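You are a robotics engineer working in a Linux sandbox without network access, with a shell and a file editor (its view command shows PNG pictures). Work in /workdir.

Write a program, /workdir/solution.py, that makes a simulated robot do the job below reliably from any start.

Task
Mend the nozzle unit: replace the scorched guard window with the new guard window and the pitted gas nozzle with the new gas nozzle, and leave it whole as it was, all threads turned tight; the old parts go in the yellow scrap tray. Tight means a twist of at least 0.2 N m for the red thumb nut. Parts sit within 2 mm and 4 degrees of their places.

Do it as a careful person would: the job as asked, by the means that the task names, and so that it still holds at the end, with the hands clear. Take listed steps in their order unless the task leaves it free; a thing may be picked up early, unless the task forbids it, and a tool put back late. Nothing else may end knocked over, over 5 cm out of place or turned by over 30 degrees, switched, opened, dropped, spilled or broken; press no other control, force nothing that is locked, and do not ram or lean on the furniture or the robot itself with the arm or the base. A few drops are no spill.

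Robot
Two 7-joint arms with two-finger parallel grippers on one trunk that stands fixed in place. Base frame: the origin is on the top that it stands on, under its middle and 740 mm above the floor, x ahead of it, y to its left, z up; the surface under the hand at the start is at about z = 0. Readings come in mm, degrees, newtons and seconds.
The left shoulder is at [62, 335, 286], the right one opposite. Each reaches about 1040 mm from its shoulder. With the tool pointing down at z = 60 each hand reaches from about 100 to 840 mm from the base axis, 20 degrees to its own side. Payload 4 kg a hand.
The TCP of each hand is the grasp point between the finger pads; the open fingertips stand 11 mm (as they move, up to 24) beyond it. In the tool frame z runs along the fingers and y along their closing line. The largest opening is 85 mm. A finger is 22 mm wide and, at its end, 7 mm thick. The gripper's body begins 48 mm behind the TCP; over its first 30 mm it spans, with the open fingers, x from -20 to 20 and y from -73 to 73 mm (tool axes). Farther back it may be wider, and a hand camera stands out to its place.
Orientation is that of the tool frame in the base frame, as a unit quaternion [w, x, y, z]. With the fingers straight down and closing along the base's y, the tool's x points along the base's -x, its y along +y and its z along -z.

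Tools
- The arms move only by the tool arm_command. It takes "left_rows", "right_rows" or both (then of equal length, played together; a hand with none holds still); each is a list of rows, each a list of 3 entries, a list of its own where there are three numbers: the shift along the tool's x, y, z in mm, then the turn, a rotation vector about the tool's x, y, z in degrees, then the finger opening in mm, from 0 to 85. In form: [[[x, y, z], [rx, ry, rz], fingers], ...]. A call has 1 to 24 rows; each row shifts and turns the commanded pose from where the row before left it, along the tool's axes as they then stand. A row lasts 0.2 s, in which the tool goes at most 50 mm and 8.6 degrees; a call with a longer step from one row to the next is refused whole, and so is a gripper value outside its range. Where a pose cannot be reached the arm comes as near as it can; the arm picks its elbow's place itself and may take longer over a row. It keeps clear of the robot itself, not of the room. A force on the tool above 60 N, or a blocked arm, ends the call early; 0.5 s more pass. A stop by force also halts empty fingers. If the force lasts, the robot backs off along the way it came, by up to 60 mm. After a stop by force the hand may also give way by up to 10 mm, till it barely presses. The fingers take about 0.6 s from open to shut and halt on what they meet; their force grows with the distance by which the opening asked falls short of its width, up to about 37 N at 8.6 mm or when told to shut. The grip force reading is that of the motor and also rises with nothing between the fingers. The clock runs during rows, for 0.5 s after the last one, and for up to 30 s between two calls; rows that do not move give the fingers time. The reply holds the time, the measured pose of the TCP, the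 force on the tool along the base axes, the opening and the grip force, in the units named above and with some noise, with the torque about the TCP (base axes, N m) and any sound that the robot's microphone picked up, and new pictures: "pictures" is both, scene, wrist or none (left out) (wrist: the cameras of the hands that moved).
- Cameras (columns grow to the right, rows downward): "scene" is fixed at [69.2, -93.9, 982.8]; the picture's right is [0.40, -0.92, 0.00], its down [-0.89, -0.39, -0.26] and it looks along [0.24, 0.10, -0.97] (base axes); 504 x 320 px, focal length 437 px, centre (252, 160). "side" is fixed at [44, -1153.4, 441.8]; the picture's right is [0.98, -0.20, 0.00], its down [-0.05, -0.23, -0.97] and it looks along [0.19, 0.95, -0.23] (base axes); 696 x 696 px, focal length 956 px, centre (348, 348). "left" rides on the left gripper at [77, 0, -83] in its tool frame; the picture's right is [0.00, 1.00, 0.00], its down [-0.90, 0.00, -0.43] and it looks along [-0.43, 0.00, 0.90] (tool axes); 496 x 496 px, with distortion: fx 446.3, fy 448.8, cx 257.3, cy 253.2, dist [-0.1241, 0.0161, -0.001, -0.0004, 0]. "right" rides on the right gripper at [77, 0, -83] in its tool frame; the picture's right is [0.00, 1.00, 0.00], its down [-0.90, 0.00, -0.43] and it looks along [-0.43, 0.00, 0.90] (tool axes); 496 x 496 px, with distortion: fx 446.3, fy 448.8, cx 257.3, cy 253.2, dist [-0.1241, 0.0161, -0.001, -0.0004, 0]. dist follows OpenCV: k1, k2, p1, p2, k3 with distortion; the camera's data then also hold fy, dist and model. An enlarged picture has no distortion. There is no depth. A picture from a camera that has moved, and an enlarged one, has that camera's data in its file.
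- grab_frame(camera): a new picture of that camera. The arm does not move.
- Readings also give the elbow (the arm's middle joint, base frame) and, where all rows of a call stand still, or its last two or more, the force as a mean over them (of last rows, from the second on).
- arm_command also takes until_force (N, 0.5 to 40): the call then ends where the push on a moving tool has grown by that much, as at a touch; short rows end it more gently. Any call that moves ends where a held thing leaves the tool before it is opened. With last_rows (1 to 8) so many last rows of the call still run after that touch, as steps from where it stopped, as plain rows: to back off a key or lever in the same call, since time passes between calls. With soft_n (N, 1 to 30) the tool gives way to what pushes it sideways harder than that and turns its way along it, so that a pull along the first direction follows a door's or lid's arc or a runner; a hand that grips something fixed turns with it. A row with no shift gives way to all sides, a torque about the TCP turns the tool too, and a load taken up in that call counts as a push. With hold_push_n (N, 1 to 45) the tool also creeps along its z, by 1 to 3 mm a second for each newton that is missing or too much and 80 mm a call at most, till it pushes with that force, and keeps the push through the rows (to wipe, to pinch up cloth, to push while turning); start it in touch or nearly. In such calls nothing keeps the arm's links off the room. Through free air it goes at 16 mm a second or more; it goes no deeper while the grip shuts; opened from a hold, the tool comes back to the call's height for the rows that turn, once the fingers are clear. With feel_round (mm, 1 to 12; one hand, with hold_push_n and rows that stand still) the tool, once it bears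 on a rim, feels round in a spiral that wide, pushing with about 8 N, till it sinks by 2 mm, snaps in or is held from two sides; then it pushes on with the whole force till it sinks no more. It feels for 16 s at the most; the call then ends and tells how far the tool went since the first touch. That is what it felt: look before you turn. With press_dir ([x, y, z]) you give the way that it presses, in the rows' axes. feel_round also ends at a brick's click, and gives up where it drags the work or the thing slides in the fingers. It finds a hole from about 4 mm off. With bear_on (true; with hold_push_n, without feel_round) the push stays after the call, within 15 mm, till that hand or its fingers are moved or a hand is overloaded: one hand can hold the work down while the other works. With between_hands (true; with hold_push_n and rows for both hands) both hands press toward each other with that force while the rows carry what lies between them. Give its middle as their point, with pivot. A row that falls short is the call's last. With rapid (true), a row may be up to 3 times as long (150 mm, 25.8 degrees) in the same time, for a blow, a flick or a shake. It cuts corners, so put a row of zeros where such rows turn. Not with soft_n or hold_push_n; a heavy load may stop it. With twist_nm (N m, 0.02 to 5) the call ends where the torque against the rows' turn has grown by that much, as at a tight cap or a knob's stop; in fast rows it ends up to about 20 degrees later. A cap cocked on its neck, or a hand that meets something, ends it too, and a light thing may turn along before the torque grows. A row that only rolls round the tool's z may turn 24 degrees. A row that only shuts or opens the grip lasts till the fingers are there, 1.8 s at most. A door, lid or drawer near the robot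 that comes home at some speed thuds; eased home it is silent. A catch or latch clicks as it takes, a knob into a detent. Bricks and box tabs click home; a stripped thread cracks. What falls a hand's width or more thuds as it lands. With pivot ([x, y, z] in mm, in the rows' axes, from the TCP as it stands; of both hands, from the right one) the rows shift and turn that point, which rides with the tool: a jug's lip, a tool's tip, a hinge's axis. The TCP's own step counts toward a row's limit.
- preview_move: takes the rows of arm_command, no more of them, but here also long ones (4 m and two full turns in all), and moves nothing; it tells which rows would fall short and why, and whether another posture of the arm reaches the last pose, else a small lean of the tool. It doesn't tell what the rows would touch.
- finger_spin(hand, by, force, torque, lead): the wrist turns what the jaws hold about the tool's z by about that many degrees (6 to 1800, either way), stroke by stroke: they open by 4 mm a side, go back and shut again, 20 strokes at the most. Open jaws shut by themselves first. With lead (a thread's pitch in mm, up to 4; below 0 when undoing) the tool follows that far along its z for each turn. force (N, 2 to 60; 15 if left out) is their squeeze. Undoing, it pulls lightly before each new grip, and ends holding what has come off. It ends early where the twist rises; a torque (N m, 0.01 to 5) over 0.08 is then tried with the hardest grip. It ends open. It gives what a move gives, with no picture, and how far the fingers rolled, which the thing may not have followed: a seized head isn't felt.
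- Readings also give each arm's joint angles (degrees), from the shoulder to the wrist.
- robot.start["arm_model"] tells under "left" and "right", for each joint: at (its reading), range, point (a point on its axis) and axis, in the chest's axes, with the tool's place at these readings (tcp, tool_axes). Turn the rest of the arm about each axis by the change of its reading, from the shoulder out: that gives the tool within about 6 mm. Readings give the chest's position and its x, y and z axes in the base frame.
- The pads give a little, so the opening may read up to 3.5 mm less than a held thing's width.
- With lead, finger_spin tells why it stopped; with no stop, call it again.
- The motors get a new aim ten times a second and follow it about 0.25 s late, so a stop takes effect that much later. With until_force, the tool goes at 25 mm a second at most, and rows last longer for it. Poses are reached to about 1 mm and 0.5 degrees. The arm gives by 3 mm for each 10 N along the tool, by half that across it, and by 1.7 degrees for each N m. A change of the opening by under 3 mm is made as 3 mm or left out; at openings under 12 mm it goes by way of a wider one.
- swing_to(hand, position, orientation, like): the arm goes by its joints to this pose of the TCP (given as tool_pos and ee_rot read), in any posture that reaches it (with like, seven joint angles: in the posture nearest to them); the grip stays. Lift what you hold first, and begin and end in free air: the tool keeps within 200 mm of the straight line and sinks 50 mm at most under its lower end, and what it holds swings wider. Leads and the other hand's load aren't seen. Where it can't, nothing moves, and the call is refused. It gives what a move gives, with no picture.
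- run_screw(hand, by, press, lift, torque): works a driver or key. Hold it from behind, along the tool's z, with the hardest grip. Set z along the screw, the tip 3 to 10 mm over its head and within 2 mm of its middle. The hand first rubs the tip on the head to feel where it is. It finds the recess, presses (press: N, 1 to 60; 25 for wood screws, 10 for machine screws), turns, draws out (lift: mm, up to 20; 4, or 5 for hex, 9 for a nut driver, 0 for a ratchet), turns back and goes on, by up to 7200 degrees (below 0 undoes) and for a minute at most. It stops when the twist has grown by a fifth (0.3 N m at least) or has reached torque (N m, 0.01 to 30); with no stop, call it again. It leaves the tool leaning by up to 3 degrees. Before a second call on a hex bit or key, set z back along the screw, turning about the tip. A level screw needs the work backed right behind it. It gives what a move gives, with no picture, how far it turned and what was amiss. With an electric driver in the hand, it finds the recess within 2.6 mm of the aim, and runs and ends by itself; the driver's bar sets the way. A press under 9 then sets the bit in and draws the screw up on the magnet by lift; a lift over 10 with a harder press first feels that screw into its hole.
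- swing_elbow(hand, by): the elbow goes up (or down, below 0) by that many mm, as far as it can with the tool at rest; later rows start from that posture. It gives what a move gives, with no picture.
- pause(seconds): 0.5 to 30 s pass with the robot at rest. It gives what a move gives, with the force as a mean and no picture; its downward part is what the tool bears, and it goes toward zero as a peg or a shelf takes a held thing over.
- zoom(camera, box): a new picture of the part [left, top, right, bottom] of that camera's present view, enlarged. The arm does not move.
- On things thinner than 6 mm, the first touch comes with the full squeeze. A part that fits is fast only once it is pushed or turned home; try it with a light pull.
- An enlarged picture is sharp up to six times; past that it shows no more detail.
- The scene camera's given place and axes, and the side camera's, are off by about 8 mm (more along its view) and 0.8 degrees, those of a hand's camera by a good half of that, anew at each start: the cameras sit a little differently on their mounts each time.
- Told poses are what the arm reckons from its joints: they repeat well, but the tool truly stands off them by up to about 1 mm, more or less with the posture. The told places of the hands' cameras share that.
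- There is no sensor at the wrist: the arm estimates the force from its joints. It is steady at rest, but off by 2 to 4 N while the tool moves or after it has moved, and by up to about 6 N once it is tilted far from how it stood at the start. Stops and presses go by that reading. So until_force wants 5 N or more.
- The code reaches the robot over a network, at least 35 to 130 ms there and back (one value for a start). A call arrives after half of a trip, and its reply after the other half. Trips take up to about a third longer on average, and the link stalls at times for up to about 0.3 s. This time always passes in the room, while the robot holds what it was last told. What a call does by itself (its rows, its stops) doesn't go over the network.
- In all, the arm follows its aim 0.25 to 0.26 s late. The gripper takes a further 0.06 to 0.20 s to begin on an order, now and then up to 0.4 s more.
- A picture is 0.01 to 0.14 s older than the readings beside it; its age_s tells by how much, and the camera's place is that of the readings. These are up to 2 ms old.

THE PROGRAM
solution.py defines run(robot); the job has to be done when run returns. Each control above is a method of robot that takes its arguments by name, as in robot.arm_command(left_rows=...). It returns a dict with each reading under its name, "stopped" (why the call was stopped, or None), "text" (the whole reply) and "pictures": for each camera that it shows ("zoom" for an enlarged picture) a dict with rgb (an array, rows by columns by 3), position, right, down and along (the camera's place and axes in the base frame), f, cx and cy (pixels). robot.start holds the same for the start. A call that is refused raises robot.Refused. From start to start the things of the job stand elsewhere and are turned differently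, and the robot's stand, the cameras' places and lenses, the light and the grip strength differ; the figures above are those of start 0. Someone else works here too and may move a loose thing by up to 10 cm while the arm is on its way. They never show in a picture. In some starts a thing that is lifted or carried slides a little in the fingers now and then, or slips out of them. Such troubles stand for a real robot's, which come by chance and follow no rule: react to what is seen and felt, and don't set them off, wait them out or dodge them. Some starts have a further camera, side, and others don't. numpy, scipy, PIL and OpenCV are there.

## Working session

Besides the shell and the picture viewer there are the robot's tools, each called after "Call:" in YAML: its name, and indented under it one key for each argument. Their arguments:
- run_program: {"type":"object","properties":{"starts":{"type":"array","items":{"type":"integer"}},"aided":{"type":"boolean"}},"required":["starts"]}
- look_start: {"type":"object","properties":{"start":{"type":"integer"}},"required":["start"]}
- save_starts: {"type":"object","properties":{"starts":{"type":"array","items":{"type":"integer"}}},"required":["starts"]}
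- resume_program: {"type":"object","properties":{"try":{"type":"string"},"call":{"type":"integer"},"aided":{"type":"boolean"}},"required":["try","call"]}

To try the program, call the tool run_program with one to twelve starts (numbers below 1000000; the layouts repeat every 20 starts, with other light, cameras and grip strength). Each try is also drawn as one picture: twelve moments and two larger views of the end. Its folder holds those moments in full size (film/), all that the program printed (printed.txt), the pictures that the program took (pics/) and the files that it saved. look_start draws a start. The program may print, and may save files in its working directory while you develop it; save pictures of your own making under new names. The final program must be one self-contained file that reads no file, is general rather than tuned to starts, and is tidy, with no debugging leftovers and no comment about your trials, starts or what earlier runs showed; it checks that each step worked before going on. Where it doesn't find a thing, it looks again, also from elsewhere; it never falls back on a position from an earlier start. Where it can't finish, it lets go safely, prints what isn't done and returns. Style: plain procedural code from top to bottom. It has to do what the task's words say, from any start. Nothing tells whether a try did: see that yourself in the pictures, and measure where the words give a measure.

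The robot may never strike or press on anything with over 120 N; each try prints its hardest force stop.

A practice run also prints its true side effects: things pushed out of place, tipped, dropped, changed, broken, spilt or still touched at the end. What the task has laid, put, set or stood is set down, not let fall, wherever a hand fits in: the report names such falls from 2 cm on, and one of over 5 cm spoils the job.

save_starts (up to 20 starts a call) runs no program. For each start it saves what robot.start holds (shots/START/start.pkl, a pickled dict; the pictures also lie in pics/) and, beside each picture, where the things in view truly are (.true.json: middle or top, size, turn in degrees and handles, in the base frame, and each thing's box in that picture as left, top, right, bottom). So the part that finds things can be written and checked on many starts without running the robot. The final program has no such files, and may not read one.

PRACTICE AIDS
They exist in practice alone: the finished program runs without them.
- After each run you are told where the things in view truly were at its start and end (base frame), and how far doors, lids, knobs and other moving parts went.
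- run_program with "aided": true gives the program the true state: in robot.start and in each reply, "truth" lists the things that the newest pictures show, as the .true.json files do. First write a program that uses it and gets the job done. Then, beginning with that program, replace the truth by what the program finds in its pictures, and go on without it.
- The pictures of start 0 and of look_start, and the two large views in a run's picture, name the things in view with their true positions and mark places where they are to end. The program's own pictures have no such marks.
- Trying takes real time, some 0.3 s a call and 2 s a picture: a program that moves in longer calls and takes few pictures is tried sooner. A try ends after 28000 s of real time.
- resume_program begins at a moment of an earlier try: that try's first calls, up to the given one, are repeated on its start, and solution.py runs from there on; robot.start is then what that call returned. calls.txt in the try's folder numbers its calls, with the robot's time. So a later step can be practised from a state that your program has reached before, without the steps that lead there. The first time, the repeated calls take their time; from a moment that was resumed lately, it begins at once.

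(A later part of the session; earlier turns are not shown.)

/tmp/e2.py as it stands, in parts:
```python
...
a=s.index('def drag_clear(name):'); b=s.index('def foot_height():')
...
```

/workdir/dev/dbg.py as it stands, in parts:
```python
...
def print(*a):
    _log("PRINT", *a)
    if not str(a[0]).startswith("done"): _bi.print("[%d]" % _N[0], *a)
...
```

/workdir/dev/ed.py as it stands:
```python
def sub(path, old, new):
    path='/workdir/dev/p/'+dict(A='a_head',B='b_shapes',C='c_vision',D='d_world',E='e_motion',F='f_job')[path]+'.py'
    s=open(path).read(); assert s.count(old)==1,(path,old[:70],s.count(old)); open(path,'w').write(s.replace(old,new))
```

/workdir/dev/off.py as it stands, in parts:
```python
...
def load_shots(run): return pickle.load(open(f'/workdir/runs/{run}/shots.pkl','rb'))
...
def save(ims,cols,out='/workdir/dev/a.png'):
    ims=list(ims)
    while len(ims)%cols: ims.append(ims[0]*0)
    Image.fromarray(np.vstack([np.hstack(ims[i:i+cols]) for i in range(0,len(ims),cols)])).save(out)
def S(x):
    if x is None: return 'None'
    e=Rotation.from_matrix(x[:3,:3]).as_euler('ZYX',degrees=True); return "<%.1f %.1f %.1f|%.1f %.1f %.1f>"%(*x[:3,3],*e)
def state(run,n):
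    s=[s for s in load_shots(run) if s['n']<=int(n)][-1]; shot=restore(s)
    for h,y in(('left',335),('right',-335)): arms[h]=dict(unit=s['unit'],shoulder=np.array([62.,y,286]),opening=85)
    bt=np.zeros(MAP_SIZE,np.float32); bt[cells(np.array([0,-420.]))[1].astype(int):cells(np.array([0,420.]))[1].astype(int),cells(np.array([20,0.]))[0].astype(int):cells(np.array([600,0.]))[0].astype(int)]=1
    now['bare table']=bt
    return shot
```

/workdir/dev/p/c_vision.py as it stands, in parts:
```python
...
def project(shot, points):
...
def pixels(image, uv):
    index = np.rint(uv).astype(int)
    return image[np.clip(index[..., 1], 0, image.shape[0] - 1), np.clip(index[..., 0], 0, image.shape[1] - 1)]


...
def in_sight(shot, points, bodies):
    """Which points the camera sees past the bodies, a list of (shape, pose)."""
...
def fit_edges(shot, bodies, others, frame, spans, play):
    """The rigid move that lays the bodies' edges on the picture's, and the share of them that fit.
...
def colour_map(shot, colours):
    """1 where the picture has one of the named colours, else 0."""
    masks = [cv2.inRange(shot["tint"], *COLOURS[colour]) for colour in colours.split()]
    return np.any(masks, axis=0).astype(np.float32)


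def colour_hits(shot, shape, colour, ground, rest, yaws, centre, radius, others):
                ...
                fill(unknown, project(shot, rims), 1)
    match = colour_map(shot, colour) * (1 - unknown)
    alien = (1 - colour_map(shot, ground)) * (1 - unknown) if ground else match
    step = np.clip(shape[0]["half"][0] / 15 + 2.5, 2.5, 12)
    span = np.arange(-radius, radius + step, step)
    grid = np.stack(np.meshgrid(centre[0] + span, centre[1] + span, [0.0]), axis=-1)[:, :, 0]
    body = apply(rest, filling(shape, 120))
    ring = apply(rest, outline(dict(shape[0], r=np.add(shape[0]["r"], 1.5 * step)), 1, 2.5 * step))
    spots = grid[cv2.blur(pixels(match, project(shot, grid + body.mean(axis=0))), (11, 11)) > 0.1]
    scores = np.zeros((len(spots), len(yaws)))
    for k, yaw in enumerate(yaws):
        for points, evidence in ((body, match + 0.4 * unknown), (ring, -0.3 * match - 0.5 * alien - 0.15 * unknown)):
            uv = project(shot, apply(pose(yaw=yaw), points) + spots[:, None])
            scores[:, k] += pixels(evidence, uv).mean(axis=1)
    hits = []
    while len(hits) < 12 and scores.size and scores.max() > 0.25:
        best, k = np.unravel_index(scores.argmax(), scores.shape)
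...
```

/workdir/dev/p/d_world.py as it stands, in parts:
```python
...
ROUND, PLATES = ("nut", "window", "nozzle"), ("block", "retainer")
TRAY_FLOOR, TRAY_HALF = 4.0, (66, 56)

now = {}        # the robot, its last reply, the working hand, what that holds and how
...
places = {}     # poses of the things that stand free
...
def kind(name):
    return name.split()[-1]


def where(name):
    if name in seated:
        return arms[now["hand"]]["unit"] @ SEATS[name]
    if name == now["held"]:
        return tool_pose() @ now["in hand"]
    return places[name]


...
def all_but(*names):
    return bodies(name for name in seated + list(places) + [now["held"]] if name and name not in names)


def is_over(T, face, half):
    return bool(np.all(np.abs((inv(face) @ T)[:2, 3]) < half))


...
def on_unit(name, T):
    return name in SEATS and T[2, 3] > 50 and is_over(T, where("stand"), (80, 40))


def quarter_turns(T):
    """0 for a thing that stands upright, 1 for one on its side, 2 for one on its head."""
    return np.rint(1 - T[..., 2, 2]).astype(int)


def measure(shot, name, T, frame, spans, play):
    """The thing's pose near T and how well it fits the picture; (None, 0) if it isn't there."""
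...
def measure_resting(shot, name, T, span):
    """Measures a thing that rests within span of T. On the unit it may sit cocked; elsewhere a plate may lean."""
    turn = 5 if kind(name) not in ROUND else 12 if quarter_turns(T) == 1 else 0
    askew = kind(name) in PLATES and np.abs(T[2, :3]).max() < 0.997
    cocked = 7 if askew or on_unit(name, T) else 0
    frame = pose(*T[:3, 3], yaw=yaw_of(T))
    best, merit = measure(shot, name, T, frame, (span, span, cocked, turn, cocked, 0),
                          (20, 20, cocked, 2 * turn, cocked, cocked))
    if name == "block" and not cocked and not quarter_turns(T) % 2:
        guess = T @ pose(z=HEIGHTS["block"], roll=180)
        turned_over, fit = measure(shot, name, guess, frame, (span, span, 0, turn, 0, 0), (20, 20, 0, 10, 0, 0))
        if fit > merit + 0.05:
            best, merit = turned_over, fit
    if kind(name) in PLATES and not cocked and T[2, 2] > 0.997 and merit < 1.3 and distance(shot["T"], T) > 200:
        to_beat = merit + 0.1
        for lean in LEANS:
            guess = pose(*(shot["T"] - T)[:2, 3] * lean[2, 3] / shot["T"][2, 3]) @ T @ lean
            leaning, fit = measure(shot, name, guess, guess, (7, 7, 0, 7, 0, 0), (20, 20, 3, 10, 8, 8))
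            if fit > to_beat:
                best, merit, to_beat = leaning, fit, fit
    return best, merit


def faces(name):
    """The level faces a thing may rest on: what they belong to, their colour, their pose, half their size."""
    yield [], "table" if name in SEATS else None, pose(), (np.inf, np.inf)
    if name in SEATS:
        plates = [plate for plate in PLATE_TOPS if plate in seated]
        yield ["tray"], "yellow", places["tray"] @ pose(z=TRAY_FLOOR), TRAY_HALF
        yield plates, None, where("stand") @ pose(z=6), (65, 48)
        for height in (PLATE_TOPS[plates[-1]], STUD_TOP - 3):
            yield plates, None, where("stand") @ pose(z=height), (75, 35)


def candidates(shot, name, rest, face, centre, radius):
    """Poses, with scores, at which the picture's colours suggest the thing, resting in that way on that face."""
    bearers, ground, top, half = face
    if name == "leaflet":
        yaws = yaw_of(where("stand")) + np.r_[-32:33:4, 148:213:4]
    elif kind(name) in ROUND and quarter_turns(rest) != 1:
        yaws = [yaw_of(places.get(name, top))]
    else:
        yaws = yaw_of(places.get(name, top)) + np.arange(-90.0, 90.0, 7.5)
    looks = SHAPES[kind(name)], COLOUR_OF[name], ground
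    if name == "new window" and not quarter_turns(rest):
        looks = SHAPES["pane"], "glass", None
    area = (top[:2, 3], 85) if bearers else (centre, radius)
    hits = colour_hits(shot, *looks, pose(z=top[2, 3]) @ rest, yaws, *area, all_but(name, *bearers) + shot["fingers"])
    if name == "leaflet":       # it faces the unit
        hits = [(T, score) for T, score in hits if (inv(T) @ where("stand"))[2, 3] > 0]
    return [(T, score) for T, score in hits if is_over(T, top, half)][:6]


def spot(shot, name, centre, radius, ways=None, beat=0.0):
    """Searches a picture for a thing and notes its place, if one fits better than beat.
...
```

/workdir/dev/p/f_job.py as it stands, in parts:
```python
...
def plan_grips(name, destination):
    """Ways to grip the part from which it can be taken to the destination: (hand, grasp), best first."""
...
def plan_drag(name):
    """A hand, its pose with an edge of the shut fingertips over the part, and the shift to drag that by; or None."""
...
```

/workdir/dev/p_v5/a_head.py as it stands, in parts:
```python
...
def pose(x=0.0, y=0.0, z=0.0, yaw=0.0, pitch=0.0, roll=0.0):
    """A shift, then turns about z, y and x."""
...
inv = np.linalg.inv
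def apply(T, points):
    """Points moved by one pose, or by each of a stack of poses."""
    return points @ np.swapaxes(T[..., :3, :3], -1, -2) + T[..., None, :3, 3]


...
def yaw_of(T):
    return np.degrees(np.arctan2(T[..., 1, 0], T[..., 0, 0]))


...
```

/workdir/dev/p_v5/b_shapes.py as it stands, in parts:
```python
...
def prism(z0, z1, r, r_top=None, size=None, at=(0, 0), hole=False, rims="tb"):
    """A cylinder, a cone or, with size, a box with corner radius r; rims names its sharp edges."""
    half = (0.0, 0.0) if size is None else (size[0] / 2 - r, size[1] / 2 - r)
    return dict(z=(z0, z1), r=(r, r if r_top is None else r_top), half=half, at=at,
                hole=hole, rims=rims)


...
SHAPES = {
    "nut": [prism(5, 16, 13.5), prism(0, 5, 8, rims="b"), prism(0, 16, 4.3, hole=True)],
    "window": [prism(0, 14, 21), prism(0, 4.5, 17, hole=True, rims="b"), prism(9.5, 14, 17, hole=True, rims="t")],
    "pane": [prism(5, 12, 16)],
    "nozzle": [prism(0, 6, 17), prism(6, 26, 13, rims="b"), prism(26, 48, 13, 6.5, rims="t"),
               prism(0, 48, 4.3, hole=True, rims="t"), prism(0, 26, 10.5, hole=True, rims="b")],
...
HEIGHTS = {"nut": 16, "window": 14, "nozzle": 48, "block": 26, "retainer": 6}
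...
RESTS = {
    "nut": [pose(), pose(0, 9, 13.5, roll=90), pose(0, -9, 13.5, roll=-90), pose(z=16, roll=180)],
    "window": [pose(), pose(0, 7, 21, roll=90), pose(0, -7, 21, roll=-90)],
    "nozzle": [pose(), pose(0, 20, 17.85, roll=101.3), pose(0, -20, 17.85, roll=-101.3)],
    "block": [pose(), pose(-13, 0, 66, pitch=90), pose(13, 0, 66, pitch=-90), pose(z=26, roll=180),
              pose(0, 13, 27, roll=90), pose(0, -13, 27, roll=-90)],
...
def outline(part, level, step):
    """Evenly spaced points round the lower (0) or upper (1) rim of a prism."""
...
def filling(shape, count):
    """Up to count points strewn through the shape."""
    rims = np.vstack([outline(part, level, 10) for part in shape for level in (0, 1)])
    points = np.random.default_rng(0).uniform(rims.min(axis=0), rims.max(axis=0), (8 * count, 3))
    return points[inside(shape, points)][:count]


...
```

View /workdir/dev/a.png

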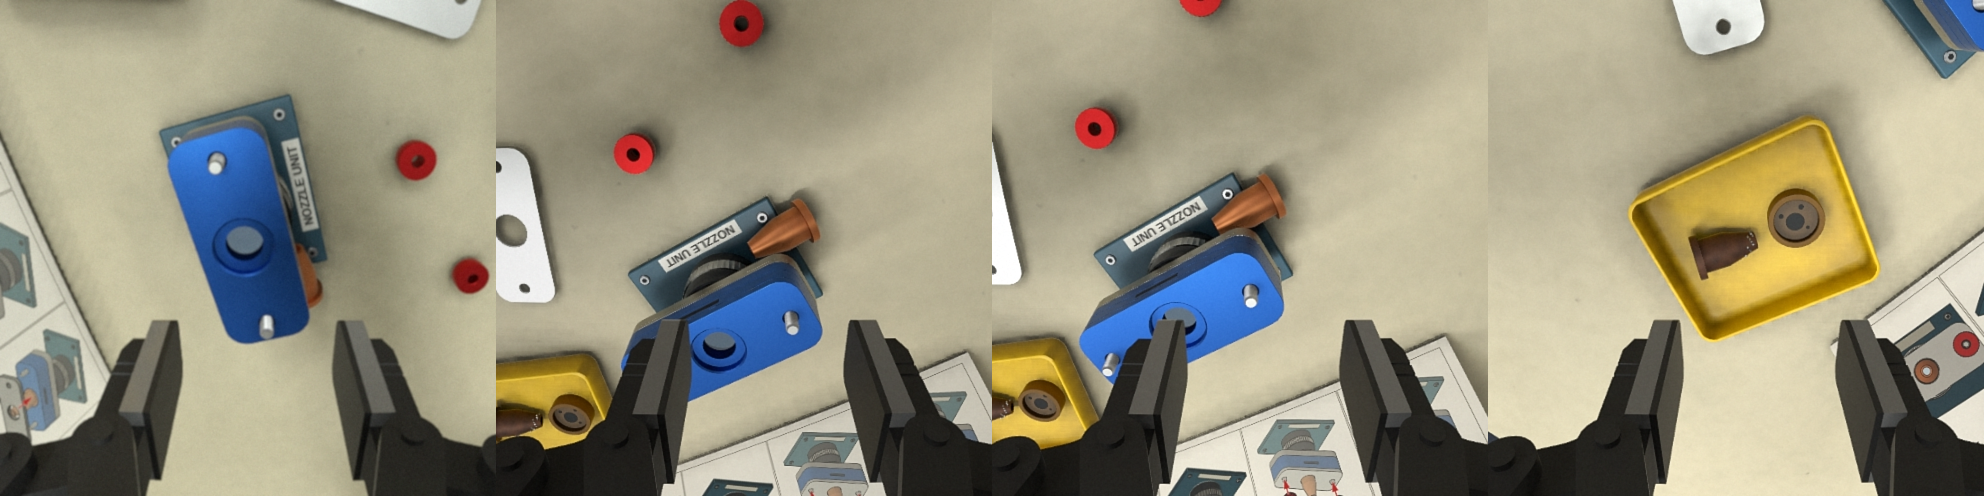

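```bash
cd /workdir; cat dev/off.py; cat dev/t25.py; cat dev/t19.py; cat dev/t26.py
```

```text
import sys,pickle,json,glob,time
exec(''.join(open(f).read() for f in sorted(glob.glob('/workdir/dev/p/*.py'))))
from PIL import Image
np.set_printoptions(precision=2,suppress=True,linewidth=200)
def load_pic(path):
    d=json.load(open(path[:-4]+'.json')); d['rgb']=np.array(Image.open(path).convert('RGB')); return d
def load_shots(run): return pickle.load(open(f'/workdir/runs/{run}/shots.pkl','rb'))
def restore(s):
    p=dict(s['pic']); p['rgb']=cv2.imdecode(p['rgb'],-1); shot=make_shot(p,s['T']); shot.update(rgb=p['rgb'],tool=s['tool'],fingers=[(hand_shape(max(s['opening'],0))[:6],s['tool'])])
    places.clear(); places.update(s['places']); seated[:]=s['seated']; now.update({'hand':s['hand'],'held':s['held'],'in hand':s['in_hand']}); arms[s['hand']]=dict(unit=s['unit'])
    T=s['tool']; now['reply']={s['hand']+'_tool_pos':T[:3,3],s['hand']+'_ee_rot':np.roll(Rotation.from_matrix(T[:3,:3]).as_quat(),1),s['hand']+'_opening':s['opening']}
    return shot
def draw(shot,pts=None,s=1,col=(0,255,0),im=None):
    if im is None: im=cv2.resize(shot['rgb'],None,fx=s,fy=s,interpolation=cv2.INTER_CUBIC)
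    if pts is not None:
        for u,v in project(shot,pts): cv2.circle(im,(int(round((u+.5)*s-.5)),int(round((v+.5)*s-.5))),int(s>1.5),col,-1)
    return im
def save(ims,cols,out='/workdir/dev/a.png'):
    ims=list(ims)
    while len(ims)%cols: ims.append(ims[0]*0)
    Image.fromarray(np.vstack([np.hstack(ims[i:i+cols]) for i in range(0,len(ims),cols)])).save(out)
def S(x):
    if x is None: return 'None'
    e=Rotation.from_matrix(x[:3,:3]).as_euler('ZYX',degrees=True); return "<%.1f %.1f %.1f|%.1f %.1f %.1f>"%(*x[:3,3],*e)
def state(run,n):
    s=[s for s in load_shots(run) if s['n']<=int(n)][-1]; shot=restore(s)
    for h,y in(('left',335),('right',-335)): arms[h]=dict(unit=s['unit'],shoulder=np.array([62.,y,286]),opening=85)
    bt=np.zeros(MAP_SIZE,np.float32); bt[cells(np.array([0,-420.]))[1].astype(int):cells(np.array([0,420.]))[1].astype(int),cells(np.array([20,0.]))[0].astype(int):cells(np.array([600,0.]))[0].astype(int)]=1
    now['bare table']=bt
    return shot
# re-runs logged hand-camera spots with the present code; compares with the truth
exec(open('/workdir/dev/off.py').read())
import re,collections,os
N={"new window": "new guard window", "old window": "scorched guard window", "new nozzle": "new gas nozzle", "old nozzle": "pitted gas nozzle","block": "cross jet block", "retainer": "nozzle retainer", "first nut": "red thumb nut", "second nut": "red thumb nut"}
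CF='/workdir/dev/cases.pkl'
if not os.path.exists(CF):
    C=[]; cnt=collections.Counter()
    for d in sorted(sum([glob.glob(f'/workdir/runs/{r}_start*') for r in ('011','014','015','016','017')],[])):
        run=os.path.basename(d); SH={s['n']:s for s in load_shots(run)}; last=None
        for l in open(d+'/log.txt'):
            m=re.search(r'spot shot (.*) ->\s+(True|False) <([^>]+)>ERR \[(.*)\] yaw \S+ tilt (\S+)',l)
            if not m or int(l.split()[0]) not in SH or m[1] not in N: continue
            T=pose(*map(float,m[3].replace('|',' ').split())); e=np.linalg.norm(np.array(m[4].split(),float)); name=m[1]
            key=(name.replace('first ','').replace('second ',''),'usual' if T[2,2]>.99 else 'other','none' if m[2]=='False' else 'ok' if e<9 else 'BAD')
            cnt[key,run]+=1
            if cnt[key,run]>(1 if key[1:]==('usual','ok') else 3) or (key[1:]==('usual','ok') and cnt[key]>=12) or cnt[key]>=24: continue
            cnt[key]+=1; C.append((key,run,name,SH[int(l.split()[0])]))
    pickle.dump(C,open(CF,'wb'))
R=collections.defaultdict(list)
for key,run,name,s in sorted(pickle.load(open(CF,'rb')),key=lambda c:c[:2]):
    if not any(a in key[0] for a in sys.argv[1:]) or 'tray' not in s['places']: continue
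    shot=restore(s); c=apply(shot['T'],np.array([[0,0,shot['T'][2,3]]]))[0]
    ok=spot(shot,name,c[:2],260); T=places[name]; mid=apply(T,np.array([[0,0,HEIGHTS[kind(name)]/2]]))[0]
    t=min([t for t in s['truth'].get(N[name],[]) if 'centre' in t],key=lambda t:np.linalg.norm(mid-t['centre']))
    tilt=angle_between(T[:3,2],(0,0,1)); dt=abs(tilt-t['tilt']) if kind(name) not in('window','retainer') else min(abs(tilt-t['tilt']),abs(180-tilt-t['tilt']))
    good=np.linalg.norm(mid-t['centre'])<9 and dt<30
    vis=in_sight(shot,apply(pose(*t['centre']),np.array([[0,0,9.],[8,0,8],[-8,0,8]])),all_but(name)+shot['fingers']).any()
    R[key].append('.' if ok and good else f"[{'BAD' if ok else 'miss' if vis else 'out'} {run.replace('_start','/')}:{s['n']} t{t['tilt']}]")
for k,v in R.items(): print(k,''.join(v))
# spot a part in given shots, compare with the truth
exec(open('/workdir/dev/off.py').read())
N={"new window": "new guard window", "old window": "scorched guard window", "new nozzle": "new gas nozzle", "old nozzle": "pitted gas nozzle","block": "cross jet block", "retainer": "nozzle retainer", "first nut": "red thumb nut", "second nut": "red thumb nut"}
ims=[]
for a in sys.argv[2:]:
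    name=sys.argv[1]; run,n=a.split(':'); s=[s for s in load_shots(run) if s['n']<=int(n)][-1]; shot=state(run,n); t0=time.time()
    ok=spot(shot,name,places[name][:2,3],260); T=places[name]; mid=apply(T,np.array([[0,0,HEIGHTS[kind(name)]/2]]))[0]
    t=min([t for t in s['truth'].get(N[name],[]) if 'centre' in t],key=lambda t:np.linalg.norm(mid-t['centre']))
    print(a,ok,S(T),'err',mid-t['centre'],'tilt %.0f'%angle_between(T[:3,2],(0,0,1)),t['tilt'],'merit %.2f'%measure_resting(shot,name,T,1)[1],'cpu %.1f'%(time.time()-t0))
    ims.append(draw(shot,visible_edges(shot,[(SHAPES[kind(name)],T)],all_but(name)+shot['fingers'])[0]))
save(ims,min(4,len(ims)))
# searches for parts that are NOT in the picture: anything found is a false match
exec(open('/workdir/dev/off.py').read())
import os,collections
rng=np.random.default_rng(int(sys.argv[2])); t0=time.time(); R=collections.defaultdict(list); ims=[]
runs=sorted(glob.glob(f'/workdir/runs/{sys.argv[1]}_start*'))
while time.time()-t0<float(sys.argv[3]):
    run=os.path.basename(rng.choice(runs)); SH=[s for s in load_shots(run) if s['tool'][2,3]>85 and not s['held'] and 'new nozzle' in s['places'] or s['tool'][2,3]>200 and 'tray' in s['places']]
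    for s in [SH[k] for k in rng.permutation(len(SH))[:4]]:
        for name in s['places']:
            shot=restore(s)
            if name in('leaflet',): continue
            pts=apply(places[name],filling(SHAPES[kind(name)],100))
            if in_picture(shot,project(shot,pts)).any(): continue
            c=apply(shot['T'],np.array([[0,0,shot['T'][2,3]]]))[0]
            if spot(shot,name,c[:2],260):
                T=places[name]; o=min((distance(T,where(o)),o) for o in seated+list(places) if o!=name)
                R[name].append('[%s:%d m%.2f q%d z%.0f %s@%.0f]'%(run[-3:],s['n'],measure_resting(shot,name,T,1)[1],quarter_turns(T),T[2,3],o[1],o[0]))
                ims.append(draw(shot,visible_edges(shot,[(SHAPES[kind(name)],T)],all_but(name)+shot['fingers'])[0]))
            else: R[name].append('.')
for k,v in R.items(): print(k,len(v),''.join(x for x in v if x!='.'))
if ims: save(ims[:8],4,'/tmp/f%s.png'%sys.argv[2])
```

```bash
cd /workdir; cat > dev/t27.py <<'E'
# lists the odd resting poses that loose parts took in earlier runs
exec(open('/workdir/dev/off.py').read())
import os,collections
N={"new window": "new guard window", "old window": "scorched guard window", "new nozzle": "new gas nozzle", "old nozzle": "pitted gas nozzle"}
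cnt=collections.Counter(); out=[]
for d in sorted(glob.glob('/workdir/runs/0[12]*_start*')):
    if not os.path.exists(d+'/shots.pkl'): continue
    run=os.path.basename(d); seen=set()
    for s in load_shots(run):
        for name in ('new nozzle','old nozzle'):
            if s['held']==name or name in s['seated'] or s['unit'] is None: continue
            for t in s['truth'].get(N[name],[]):
                if 'centre' not in t or t.get('tilt') is None or t['tilt']<5: continue
                k=(name,t['tilt']//3,tuple(np.rint(np.array(t['centre'])/12)))
                if k in seen: continue
                seen.add(k); q=apply(inv(s['unit']),np.array([t['centre']],float))[0]
                cnt[t['tilt']]+=1
                if abs(q[0])<95 and abs(q[1])<78 and q[2]<60: out.append(f"{run}:{s['n']} {name[:3]} {q.round()} tilt {t['tilt']}")
print(sorted(cnt.items())); print('\n'.join(out))
E
timeout 560 python3 dev/t27.py
```

```text
[(19, 1), (75, 1), (102, 17)]
029_start301:584 new [63. 25. 22.] tilt 75
```

```bash
cd /workdir; python3 - <<'E'
exec(open('/workdir/dev/ed.py').read())
sub('D','''    """Measures a thing that rests within span of T. On the unit it may sit cocked; elsewhere a plate may lean."""
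    turn = 5 if kind(name) not in ROUND else 12 if quarter_turns(T) == 1 else 0
    askew = kind(name) in PLATES and np.abs(T[2, :3]).max() < 0.997
    cocked = 7 if askew or on_unit(name, T) else 0
    frame = pose(*T[:3, 3], yaw=yaw_of(T))
    best, merit = measure(shot, name, T, frame, (span, span, cocked, turn, cocked, 0),
                          (20, 20, cocked, 2 * turn, cocked, cocked))
''','''    """Measures a thing that rests within span of T.

    On the unit it may sit cocked, a nozzle may lie across the edge of the unit's foot, and a plate may lean."""
    turn = 5 if kind(name) not in ROUND else 12 if quarter_turns(T) == 1 else 0
    askew = kind(name) in PLATES and np.abs(T[2, :3]).max() < 0.997
    cocked = 7 if askew or on_unit(name, T) else 0
    frame = pose(*T[:3, 3], yaw=yaw_of(T))
    best, merit = measure(shot, name, T, frame, (span, span, cocked, turn, cocked, 0),
                          (20, 20, cocked, 2 * turn, cocked, cocked))
    if kind(name) == "nozzle" and turn and not cocked and is_over(T, where("stand"), np.add(FOOT_HALF, 30)):
        guess = pose(*T[:2, 3], 16.5, yaw_of(T), roll=83 * np.sign(T[2, 1]))
        propped, fit = measure(shot, name, guess, guess, (8, 0, 8, 0, 15, 8), (20, 1, 20, 1, 30, 10))
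        if fit > merit + 0.05:
            best, merit = propped, fit
''')
sub('D','''TRAY_FLOOR, TRAY_HALF = 4.0, (66, 56)
''','''TRAY_FLOOR, TRAY_HALF, FOOT_HALF = 4.0, (66, 56), (65, 48)
''')
sub('D','''where("stand") @ pose(z=6), (65, 48)
''','''where("stand") @ pose(z=6), FOOT_HALF
''')
sub('D','''    return [(T, score) for T, score in hits if is_over(T, top, half)][:6]
''','''    middle = pose(z=HEIGHTS.get(kind(name), 0) / 2)
    return [(T, score) for T, score in hits if is_over(T @ middle, top, np.add(half, 4))][:6]
''')
E
python3 dev/t19.py "new nozzle" $(for n in 584 617 645 675 696 710 731 741 772 804 825 863; do echo 029_start301:$n; done)
```

```text
029_start301:584 True <304.9 76.9 17.8|171.7 -0.0 101.3> err [-2.66  8.19 -8.85] tilt 101 75 merit 1.35 cpu 6.9
029_start301:617 True <333.8 86.3 23.9|88.4 0.0 -101.3> err [-0.74 -5.07 -2.85] tilt 101 75 merit 1.45 cpu 6.1
029_start301:645 True <343.0 91.2 17.8|73.8 0.0 -101.3> err [ 9.37  5.72 -8.85] tilt 101 75 merit 1.43 cpu 6.1
029_start301:675 True <314.7 113.9 16.8|-3.6 1.5 73.9> err [ 2.42 -1.11  1.44] tilt 74 75 merit 1.59 cpu 4.9
029_start301:696 True <303.4 73.3 16.7|-22.7 1.3 -83.9> err [ 1.71  3.31 -2.76] tilt 84 75 merit 1.24 cpu 5.8
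029_start301:710 True <314.1 115.1 17.0|-2.4 -2.1 77.8> err [ 1.94 -0.36  0.04] tilt 78 75 merit 1.51 cpu 4.8
029_start301:731 True <314.6 115.5 16.8|-4.4 -0.5 78.2> err [ 1.78  0.05 -0.31] tilt 78 75 merit 1.48 cpu 6.2
029_start301:741 True <314.7 114.4 15.7|-3.7 -0.2 78.4> err [ 2.21 -1.07 -1.45] tilt 78 75 merit 1.59 cpu 5.5
029_start301:772 True <314.8 114.0 16.8|-3.5 1.1 74.1> err [ 2.5  -1.02  1.33] tilt 74 75 merit 1.60 cpu 4.3
029_start301:804 True <314.5 115.7 16.2|-0.9 -0.5 81.7> err [ 3.1  -0.04 -2.38] tilt 82 75 merit 1.51 cpu 4.4
029_start301:825 True <314.7 115.6 16.8|-3.6 -0.9 79.3> err [ 2.1   0.1  -0.72] tilt 79 75 merit 1.48 cpu 6.6
029_start301:863 True <315.0 114.9 15.7|-3.2 0.2 78.2> err [ 2.73 -0.6  -1.4 ] tilt 78 75 merit 1.58 cpu 6.8
```

```bash
cd /workdir; python3 dev/t19.py "new nozzle" 029_start301:584 029_start301:617 029_start301:645 029_start301:696 >/dev/null; python3 -c "
from PIL import Image
im=Image.open('/workdir/dev/a.png'); W=496
o=Image.new('RGB',(4*400,400))
for k,(x,y) in enumerate([(300,270),(290,240),(260,220),(250,250)]): o.paste(im.crop((k*W+x-100,y-100,k*W+x+100,y+100)).resize((400,400),Image.BICUBIC),(k*400,0))
o.save('/workdir/dev/b.png')"
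```

```text
(no output)
```

View /workdir/dev/b.png

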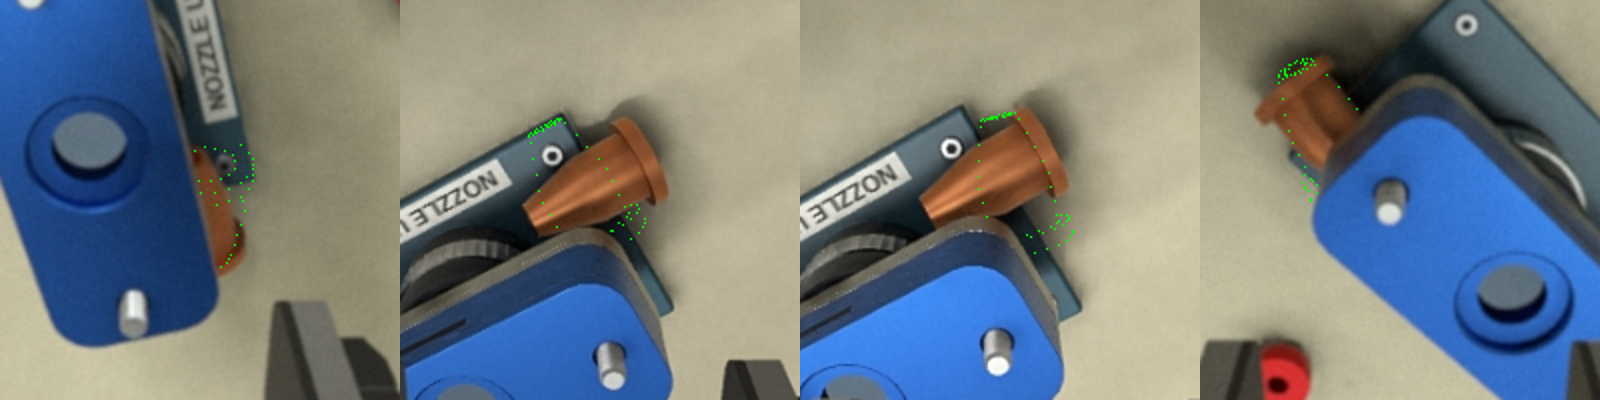

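```bash
cd /workdir; cat > dev/t28.py <<'E'
exec(open('/workdir/dev/off.py').read())
name=sys.argv[1]; run,n=sys.argv[2].split(':'); shot=state(run,n)
for rest,face in product(RESTS[kind(name)],faces(name)):
    for g,sc in candidates(shot,name,rest,face,places[name][:2,3],260):
        T,m=measure_resting(shot,name,g,5)
        if sc>0.4 or m>1.2: print('z%.0f'%face[2][2,3],S(g),'%.2f'%sc,'->',S(T),'%.2f'%m)
E
python3 dev/t28.py "new nozzle" 029_start301:617; echo; python3 dev/t28.py "new nozzle" 029_start301:645
```

```text
z0 <317.4 109.4 0.0|171.7 0.0 0.0> 0.61 -> <312.9 107.7 -0.0|171.7 -0.0 0.0> 1.23
z0 <304.9 109.4 0.0|171.7 0.0 0.0> 0.46 -> <309.7 107.9 -0.0|171.7 0.0 -0.0> 1.23
z6 <316.1 82.7 6.0|171.7 0.0 0.0> 0.52 -> <320.3 79.0 6.0|171.7 -0.0 0.0> 1.16
z6 <306.1 90.2 6.0|171.7 0.0 0.0> 0.29 -> <308.1 94.2 6.0|171.7 0.0 -0.0> 1.22
z0 <344.2 98.9 17.9|-105.8 0.0 101.3> 0.57 -> <343.2 96.1 17.8|-96.2 -0.0 101.3> 1.32
z0 <292.6 102.1 17.9|96.7 0.0 101.3> 0.55 -> <300.8 95.0 17.4|98.8 0.3 75.9> 1.28
z0 <297.2 74.7 17.9|149.2 0.0 101.3> 0.50 -> <299.7 74.3 16.6|153.6 0.5 84.3> 1.20
z0 <281.3 94.5 17.9|111.7 0.0 101.3> 0.49 -> <285.4 96.4 17.9|107.7 0.0 101.3> 1.07
z0 <329.7 74.4 17.9|-150.8 0.0 101.3> 0.49 -> <324.7 73.4 17.9|-157.8 0.0 101.3> 1.31
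z0 <348.1 82.0 17.9|-128.3 0.0 101.3> 0.44 -> <340.8 81.1 17.9|-115.3 -0.0 101.3> 1.26
z6 <305.7 74.4 23.9|156.7 0.0 101.3> 0.63 -> <308.4 71.8 16.3|161.9 0.6 86.0> 1.35
z6 <305.7 60.5 23.9|171.7 0.0 101.3> 0.62 -> <304.8 63.6 16.9|179.2 0.9 85.2> 1.19
z6 <336.8 70.3 23.9|-128.3 0.0 101.3> 0.60 -> <333.2 73.8 23.9|-126.5 -0.0 101.3> 1.24
z6 <281.1 98.0 23.9|89.2 -0.0 101.3> 0.56 -> <284.0 100.9 23.9|101.1 -0.0 101.3> 1.08
z6 <313.2 50.5 23.9|171.7 0.0 101.3> 0.51 -> <316.7 55.3 17.1|157.5 -1.7 83.9> 1.31
z6 <345.0 78.4 23.9|-135.8 0.0 101.3> 0.46 -> <338.6 78.7 23.9|-123.4 -0.0 101.3> 1.24
z0 <307.5 133.8 17.9|-165.8 0.0 -101.3> 0.56 -> None 0.00
z0 <336.8 120.8 17.9|134.2 0.0 -101.3> 0.52 -> <335.0 111.9 17.4|137.1 -0.4 -82.3> 1.17
z0 <354.7 101.5 17.9|81.7 -0.0 -101.3> 0.46 -> <351.1 102.3 17.8|90.6 0.0 -101.3> 1.16
z0 <332.9 137.8 17.9|156.7 0.0 -101.3> 0.45 -> None 0.00
z0 <278.2 114.9 17.9|-105.8 0.0 -101.3> 0.44 -> None 0.00
z0 <342.2 91.5 17.9|81.7 -0.0 -101.3> 0.41 -> <342.7 95.8 17.9|82.9 0.0 -101.3> 1.41
z6 <338.4 87.3 23.9|81.7 -0.0 -101.3> 0.60 -> <333.8 86.3 23.9|88.4 0.0 -101.3> 1.44
z6 <338.5 115.9 23.9|141.7 0.0 -101.3> 0.60 -> <337.9 106.3 17.5|142.0 -0.0 -84.5> 1.30
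z6 <345.5 85.1 23.9|104.2 0.0 -101.3> 0.51 -> <347.3 87.9 23.9|111.7 0.0 -101.3> 1.45
z6 <279.3 95.7 23.9|-105.8 0.0 -101.3> 0.47 -> <288.5 99.2 17.5|-92.3 -1.7 -88.3> 1.17
z6 <353.6 90.0 23.9|89.2 0.0 -101.3> 0.45 -> <351.5 87.8 23.9|102.6 0.0 -101.3> 1.42
z6 <281.8 83.2 23.9|-105.8 0.0 -101.3> 0.40 -> <287.3 85.6 23.9|-104.8 -0.0 -101.3> 1.17

z0 <316.3 108.8 0.0|88.4 0.0 0.0> 0.65 -> <314.9 109.9 -0.0|88.4 0.0 0.0> 1.08
z0 <306.3 101.3 0.0|88.4 0.0 0.0> 0.42 -> <302.9 104.6 -0.0|88.4 0.0 -0.0> 1.10
z6 <318.6 82.7 6.0|88.4 0.0 0.0> 0.47 -> <318.8 80.0 6.0|88.4 0.0 0.0> 1.26
z0 <314.4 131.2 17.9|-1.6 0.0 101.3> 0.54 -> <311.1 127.7 17.9|-9.3 0.0 101.3> 1.05
z0 <288.7 89.3 17.9|118.4 0.0 101.3> 0.53 -> <294.1 86.0 17.8|116.7 0.0 101.3> 1.22
z0 <315.6 74.0 17.9|170.9 0.0 101.3> 0.48 -> <311.8 79.3 17.8|171.2 -0.0 101.3> 1.31
z0 <279.6 117.0 17.9|73.4 0.0 101.3> 0.48 -> None 0.00
z0 <299.2 139.9 17.9|20.9 0.0 101.3> 0.45 -> None 0.00
z0 <321.9 141.2 17.9|-1.6 0.0 101.3> 0.45 -> None 0.00
z6 <309.0 119.7 23.9|13.4 0.0 101.3> 0.70 -> <314.1 116.3 17.1|-2.3 -1.9 81.5> 1.35
z6 <307.8 68.6 23.9|163.4 -0.0 101.3> 0.62 -> <302.3 70.8 16.6|171.6 1.0 86.1> 1.24
z6 <281.3 100.9 23.9|80.9 0.0 101.3> 0.56 -> <285.0 91.9 17.1|89.2 1.0 78.0> 1.29
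z6 <293.4 62.2 23.9|140.9 0.0 101.3> 0.54 -> <294.7 65.6 23.9|144.8 -0.0 101.3> 1.17
z6 <315.4 55.5 23.9|170.9 0.0 101.3> 0.52 -> <317.2 56.1 16.6|157.0 -1.7 81.5> 1.21
z6 <277.4 78.1 23.9|110.9 0.0 101.3> 0.45 -> None 0.00
z0 <328.0 85.0 17.9|35.9 0.0 -101.3> 0.55 -> <331.6 82.5 17.9|35.9 0.0 -101.3> 1.26
z0 <333.9 129.3 17.9|140.9 0.0 -101.3> 0.55 -> <329.2 126.1 17.9|140.5 -0.0 -101.3> 1.00
z0 <347.0 93.1 17.9|65.9 0.0 -101.3> 0.52 -> <343.0 91.2 17.8|73.8 0.0 -101.3> 1.43
z0 <318.3 68.9 17.9|5.9 0.0 -101.3> 0.46 -> <322.0 64.2 17.9|15.9 0.0 -101.3> 1.29
z0 <351.4 123.3 17.9|118.4 0.0 -101.3> 0.44 -> None 0.00
z0 <312.0 133.5 17.9|170.9 0.0 -101.3> 0.43 -> <311.0 127.5 17.9|171.0 0.0 -101.3> 0.94
z6 <320.7 71.6 23.9|20.9 0.0 -101.3> 0.69 -> <319.4 74.3 16.9|20.9 -0.0 -83.7> 1.34
z6 <320.7 58.3 23.9|13.4 -0.0 -101.3> 0.61 -> <323.9 63.3 23.9|9.5 -0.0 -101.3> 1.37
z6 <339.8 73.2 23.9|43.4 0.0 -101.3> 0.53 -> <333.9 73.0 23.9|51.2 0.0 -101.3> 1.27
z6 <323.2 46.6 23.9|20.9 0.0 -101.3> 0.45 -> <319.9 46.4 23.9|34.8 0.0 -101.3> 1.01
z6 <344.1 62.6 23.9|50.9 0.0 -101.3> 0.42 -> <337.9 63.4 23.9|57.1 0.0 -101.3> 1.29
z6 <303.0 55.3 23.9|-1.6 0.0 -101.3> 0.38 -> <303.0 63.4 17.5|-2.4 0.1 -85.5> 1.24
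z92 <318.1 94.8 109.9|58.4 0.0 -101.3> 0.42 -> None 0.00
```

```bash
cd /workdir; cat > dev/t29.py <<'E'
exec(open('/workdir/dev/off.py').read())
name='new nozzle'; shot=state('029_start301',675); spot(shot,name,places[name][:2,3],260); print(S(places[name]))
for d in ('unit','aside'):
    P=plan_grips(name,d); print(d,[(h,S(places[name]@g)) for h,g in P[:3]])
p=plan_drag(name); print(p[0],S(p[1]),S(p[2]))
for n in (617,645,675):
    shot=state('029_start301',n)
    for T in (pose(314.7,114.5,16.3,-3.5,0,76),pose(333.8,86.3,23.9,88.4,0,-101.3),pose(343,91.2,17.8,73.8,0,-101.3)):
        pts=apply(T,filling(SHAPES['nozzle'],150)); pts=pts[in_sight(shot,pts,all_but(name)+shot['fingers'])]
        print(n,S(T),'colour %.2f'%pixels(colour_map(shot,'copper'),project(shot,pts)).mean(),len(pts),'fit %.2f'%fit_edges(shot,[(SHAPES['nozzle'],T)],all_but(name)+shot['fingers'],T,(2,0,2,0,3,3),(20,1,20,1,30,10))[1])
E
python3 dev/t29.py
```

```text
<314.7 113.9 16.8|-3.6 1.5 73.9>
unit []
aside []
left <316.5 109.4 64.3|80.0 50.0 180.0> <0.0 70.0 -0.0|0.0 0.0 0.0>
617 <314.7 114.5 16.3|-3.5 0.0 76.0> colour 0.99 150 fit 0.97
617 <333.8 86.3 23.9|88.4 0.0 -101.3> colour 0.65 127 fit 0.81
617 <343.0 91.2 17.8|73.8 0.0 -101.3> colour 0.70 118 fit 0.74
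645 <314.7 114.5 16.3|-3.5 0.0 76.0> colour 1.00 146 fit 0.98
645 <333.8 86.3 23.9|88.4 0.0 -101.3> colour 0.60 120 fit 0.64
645 <343.0 91.2 17.8|73.8 0.0 -101.3> colour 0.70 118 fit 0.83
675 <314.7 114.5 16.3|-3.5 0.0 76.0> colour 0.89 123 fit 0.97
675 <333.8 86.3 23.9|88.4 0.0 -101.3> colour 0.58 118 fit 0.57
675 <343.0 91.2 17.8|73.8 0.0 -101.3> colour 0.61 131 fit 0.70
```

```bash
cd /workdir; python3 - <<'E'
exec(open('/workdir/dev/ed.py').read())
sub('D','''        guess = pose(*T[:2, 3], 16.5, yaw_of(T), roll=83 * np.sign(T[2, 1]))
        propped, fit = measure(shot, name, guess, guess, (8, 0, 8, 0, 15, 8), (20, 1, 20, 1, 30, 10))
''','''        frame = pose(*middle_of(name, T)[:2, 3], 21, yaw_of(T))
        guess = frame @ pose(roll=79 * np.sign(T[2, 1])) @ inv(middle_of(name, pose()))
        propped, fit = measure(shot, name, guess, frame, (7, 9, 0, 18, 0, 7), (20, 20, 2, 30, 1, 12))
''')
sub('D','''    middle = pose(z=HEIGHTS.get(kind(name), 0) / 2)
    return [(T, score) for T, score in hits if is_over(T @ middle, top, np.add(half, 4))][:6]
''','''    return [(T, score) for T, score in hits if is_over(middle_of(name, T), top, np.add(half, 4))][:6]
''')
sub('D','''def quarter_turns(T):''','''def middle_of(name, T):
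    return T @ pose(z=HEIGHTS.get(kind(name), 0) / 2)


def quarter_turns(T):''')
E
python3 dev/t19.py "new nozzle" $(for n in 584 617 645 675 696 710 731 741 772 804 825 863; do echo 029_start301:$n; done) | cut -c14-; nproc
```

```text
584 True <336.9 78.0 19.5|90.0 -0.0 -86.6> err [  1.91 -14.02  -1.05] tilt 87 75 merit 1.40 cpu 6.3
617 True <333.8 86.3 23.9|88.4 0.0 -101.3> err [-0.74 -5.07 -2.85] tilt 101 75 merit 1.45 cpu 4.2
645 True <314.3 113.7 14.9|-3.4 -0.0 74.7> err [ 1.99 -1.45 -0.78] tilt 75 75 merit 1.54 cpu 3.0
675 True <313.8 113.1 14.0|-2.9 0.0 73.3> err [ 1.61 -1.9  -1.04] tilt 73 75 merit 1.57 cpu 2.5
696 True <305.8 75.2 15.7|-20.2 0.0 -77.3> err [ 2.83  5.2  -1.01] tilt 77 75 merit 1.31 cpu 3.2
710 True <315.1 114.0 14.9|-4.6 -0.0 74.8> err [ 2.3  -1.1  -0.83] tilt 75 75 merit 1.58 cpu 2.8
731 True <314.8 114.9 15.6|-4.3 0.0 77.0> err [ 2.02 -0.37 -0.99] tilt 77 75 merit 1.53 cpu 3.4
741 True <314.6 114.4 16.0|-3.9 -0.0 77.6> err [ 2.01 -0.95 -0.82] tilt 78 75 merit 1.55 cpu 2.9
772 True <314.0 113.3 14.3|-3.5 0.0 73.9> err [ 1.63 -1.67 -1.  ] tilt 74 75 merit 1.58 cpu 2.2
804 True <314.6 115.0 15.9|-3.0 -0.0 77.9> err [ 2.39 -0.48 -1.03] tilt 78 75 merit 1.53 cpu 3.3
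825 True <315.1 114.0 14.7|-4.5 -0.0 74.8> err [ 2.34 -1.09 -0.98] tilt 75 75 merit 1.53 cpu 4.8
863 True <315.0 114.8 16.0|-3.6 0.0 77.5> err [ 2.51 -0.56 -0.86] tilt 78 75 merit 1.58 cpu 4.1
2
```

```bash
cd /workdir; (timeout 280 python3 dev/t25.py nozzle > /tmp/a_noz.txt 2>&1 &) ; timeout 280 python3 dev/t25.py nut > /tmp/a_nut.txt 2>&1; sleep 20; cat /tmp/a_noz.txt /tmp/a_nut.txt
```

```text
('new nozzle', 'other', 'ok') ...
('new nozzle', 'usual', 'none') [out 017/3:479 t0]
('old nozzle', 'other', 'BAD') ..
('old nozzle', 'other', 'none') [BAD 017/16:209 t102][BAD 017/9:198 t102]
('old nozzle', 'other', 'ok') ......
('old nozzle', 'usual', 'BAD') .
('old nozzle', 'usual', 'ok') ............
('nut', 'other', 'BAD') [BAD 015/2:286 t43][BAD 015/7:93 t0]
('nut', 'other', 'none') ....[miss 015/2:227 t90][BAD 015/2:284 t43][BAD 015/2:352 t40][out 015/7:106 t0][miss 015/8:121 t90]...
('nut', 'other', 'ok') .................[BAD 015/16:300 t90]..[BAD 015/2:273 t43][BAD 015/2:319 t43]..
('nut', 'usual', 'none') [miss 014/13:177 t0][out 014/3:328 t10].[BAD 014/3:350 t10][miss 014/5:299 t0][out 014/9:454 t0][out 014/9:510 t0][miss 015/13:340 t0][out 015/13:349 t0][out 015/2:82 t0][out 015/7:84 t0][BAD 015/7:161 t0]
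('nut', 'usual', 'ok') ............
```

```bash
cd /workdir; sed -i "s#glob.glob('/workdir/dev/p/\*.py')#glob.glob('/workdir/dev/'+__import__('os').environ.get('P','p')+'/*.py')#" dev/off.py; (P=p_v5 timeout 280 python3 dev/t25.py nozzle > /tmp/b_noz.txt 2>&1 &) ; P=p_v5 timeout 280 python3 dev/t25.py nut > /tmp/b_nut.txt 2>&1; sleep 10; diff /tmp/a_noz.txt /tmp/b_noz.txt; diff /tmp/a_nut.txt /tmp/b_nut.txt; echo done
```

```text
done
```

```bash
cd /workdir; cp -r dev/p dev/p_v6a; python3 - <<'E'
exec(open('/workdir/dev/ed.py').read())
sub('C','''    spots = grid[cv2.blur(''','''    if shape is SHAPES["nozzle"] and rest[2, 2] < 0.5:      # a lying nozzle's flange doesn't go round it
        ring = apply(pose(*body.mean(axis=0)), outline(prism(0, 0, 20, size=(42, 62)), 0, 2.5 * step))
    spots = grid[cv2.blur(''')
E
python3 dev/t19.py "new nozzle" $(for n in 584 617 645 675 696 710 731 741 772 804 825 863; do echo 029_start301:$n; done) | cut -c14-;  timeout 280 python3 dev/t25.py nozzle
```

```text
584 True <314.4 114.9 15.7|175.6 0.0 -77.4> err [ 1.55 -0.42 -1.04] tilt 77 75 merit 1.48 cpu 7.0
617 True <314.5 114.3 15.9|176.8 0.0 -77.4> err [ 2.19 -1.09 -0.83] tilt 77 75 merit 1.55 cpu 3.5
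645 True <314.8 114.2 16.0|175.7 -0.0 -77.5> err [ 2.01 -1.18 -0.86] tilt 78 75 merit 1.52 cpu 3.6
675 True <313.8 113.1 14.0|-2.9 0.0 73.3> err [ 1.61 -1.9  -1.04] tilt 73 75 merit 1.57 cpu 2.7
696 True <314.7 114.5 15.5|-4.7 0.0 76.8> err [ 1.76 -0.81 -1.07] tilt 77 75 merit 1.51 cpu 3.6
710 True <315.2 114.0 14.8|-4.7 -0.0 74.6> err [ 2.31 -1.07 -0.85] tilt 75 75 merit 1.58 cpu 3.2
731 True <314.7 115.0 15.7|-4.4 0.0 77.3> err [ 1.93 -0.3  -0.98] tilt 77 75 merit 1.50 cpu 4.3
741 True <314.9 114.4 15.9|-5.2 0.0 77.4> err [ 1.8  -0.89 -0.85] tilt 77 75 merit 1.55 cpu 4.7
772 True <314.0 113.3 14.3|-3.4 0.0 73.8> err [ 1.63 -1.69 -1.  ] tilt 74 75 merit 1.58 cpu 4.5
804 True <314.1 115.7 17.2|-1.4 -0.0 81.0> err [ 2.53 -0.03 -1.08] tilt 81 75 merit 1.52 cpu 4.6
825 True <314.9 115.0 15.7|-4.0 -0.0 77.3> err [ 2.25 -0.38 -1.01] tilt 77 75 merit 1.48 cpu 5.0
863 True <314.8 114.9 16.0|-3.1 -0.0 77.7> err [ 2.53 -0.54 -0.87] tilt 78 75 merit 1.58 cpu 3.7
('new nozzle', 'other', 'ok') ...
('new nozzle', 'usual', 'none') [out 017/3:479 t0]
('old nozzle', 'other', 'BAD') ..
('old nozzle', 'other', 'none') ..
('old nozzle', 'other', 'ok') ......
('old nozzle', 'usual', 'BAD') .
('old nozzle', 'usual', 'ok') ............
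```

```bash
cd /workdir; cp -r dev/p dev/p_v6b; python3 - <<'E'
exec(open('/workdir/dev/ed.py').read())
sub('C','''    if shape is SHAPES["nozzle"] and rest[2, 2] < 0.5:      # a lying nozzle's flange doesn't go round it
        ring = apply(pose(*body.mean(axis=0)), outline(prism(0, 0, 20, size=(42, 62)), 0, 2.5 * step))
''','''    if abs(rest[2, 2]) < 0.3:       # it lies on its side
        size = np.ptp(body, axis=0)[:2] + 5 * step
        ring = body.mean(axis=0) + outline(prism(0, 0, size.min() / 2.1, size=size), 0, 2.5 * step)
''')
E
(for k in nozzle window; do timeout 280 python3 dev/t25.py $k > /tmp/c_$k.txt 2>&1; done &) ; timeout 280 python3 dev/t25.py nut > /tmp/c_nut.txt 2>&1; timeout 280 python3 dev/t25.py block > /tmp/c_block.txt 2>&1; sleep 5; cat /tmp/c_*.txt
```

```text
('new nozzle', 'other', 'ok') ...
('new nozzle', 'usual', 'none') [out 017/3:479 t0]
('old nozzle', 'other', 'BAD') ..
('old nozzle', 'other', 'none') ..
('old nozzle', 'other', 'ok') ......
('old nozzle', 'usual', 'BAD') .
('old nozzle', 'usual', 'ok') ............
('nut', 'other', 'BAD') [BAD 015/2:286 t43][BAD 015/7:93 t0]
('nut', 'other', 'none') ....[miss 015/2:227 t90][BAD 015/2:284 t43][BAD 015/2:352 t40][out 015/7:106 t0][miss 015/8:121 t90]...
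('nut', 'other', 'ok') ............[BAD 014/9:478 t90].[BAD 015/13:213 t90][BAD 015/13:217 t90].[BAD 015/16:300 t90]..[BAD 015/2:273 t43][BAD 015/2:319 t43]..
('nut', 'usual', 'none') [miss 014/13:177 t0][out 014/3:328 t10]..[miss 014/5:299 t0][out 014/9:454 t0][out 014/9:510 t0][miss 015/13:340 t0][out 015/13:349 t0][out 015/2:82 t0][out 015/7:84 t0][BAD 015/7:161 t0]
('nut', 'usual', 'ok') ............
('new window', 'other', 'BAD') ..[out 017/0:273 t0].[out 017/9:369 t180][out 017/9:396 t180][out 017/9:399 t180]
('new window', 'other', 'none') [out 017/9:445 t180][out 017/9:454 t180]
('new window', 'usual', 'none') [miss 017/9:361 t180]
('new window', 'usual', 'ok') .
('old window', 'other', 'BAD') ..[BAD 017/0:326 t90][BAD 017/0:365 t90]......
('old window', 'other', 'ok') ..[BAD 017/0:531 t90]
('old window', 'usual', 'none') ..[BAD 017/14:368 t25].
('old window', 'usual', 'ok') ............
```

```bash
cd /workdir; (P=p_v5 timeout 500 python3 dev/t25.py window > /tmp/b_window.txt 2>&1 &) ; P=p_v5 timeout 500 python3 dev/t25.py block > /tmp/b_block.txt 2>&1; sleep 30; for k in window block nut; do diff /tmp/b_$k.txt /tmp/c_$k.txt | grep '^<'; done
```

```text
< ('old window', 'other', 'BAD') ........[BAD 017/14:358 t25].
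< ('old window', 'other', 'ok') ...
< ('block', 'other', 'BAD') [BAD 017/14:239 t13]
< ('block', 'other', 'ok') ......
< ('block', 'usual', 'none') [BAD 011/5:243 t0].
< ('block', 'usual', 'ok') .........
< ('nut', 'other', 'ok') .................[BAD 015/16:300 t90]..[BAD 015/2:273 t43][BAD 015/2:319 t43]..
< ('nut', 'usual', 'none') [miss 014/13:177 t0][out 014/3:328 t10].[BAD 014/3:350 t10][miss 014/5:299 t0][out 014/9:454 t0][out 014/9:510 t0][miss 015/13:340 t0][out 015/13:349 t0][out 015/2:82 t0][out 015/7:84 t0][BAD 015/7:161 t0]
```

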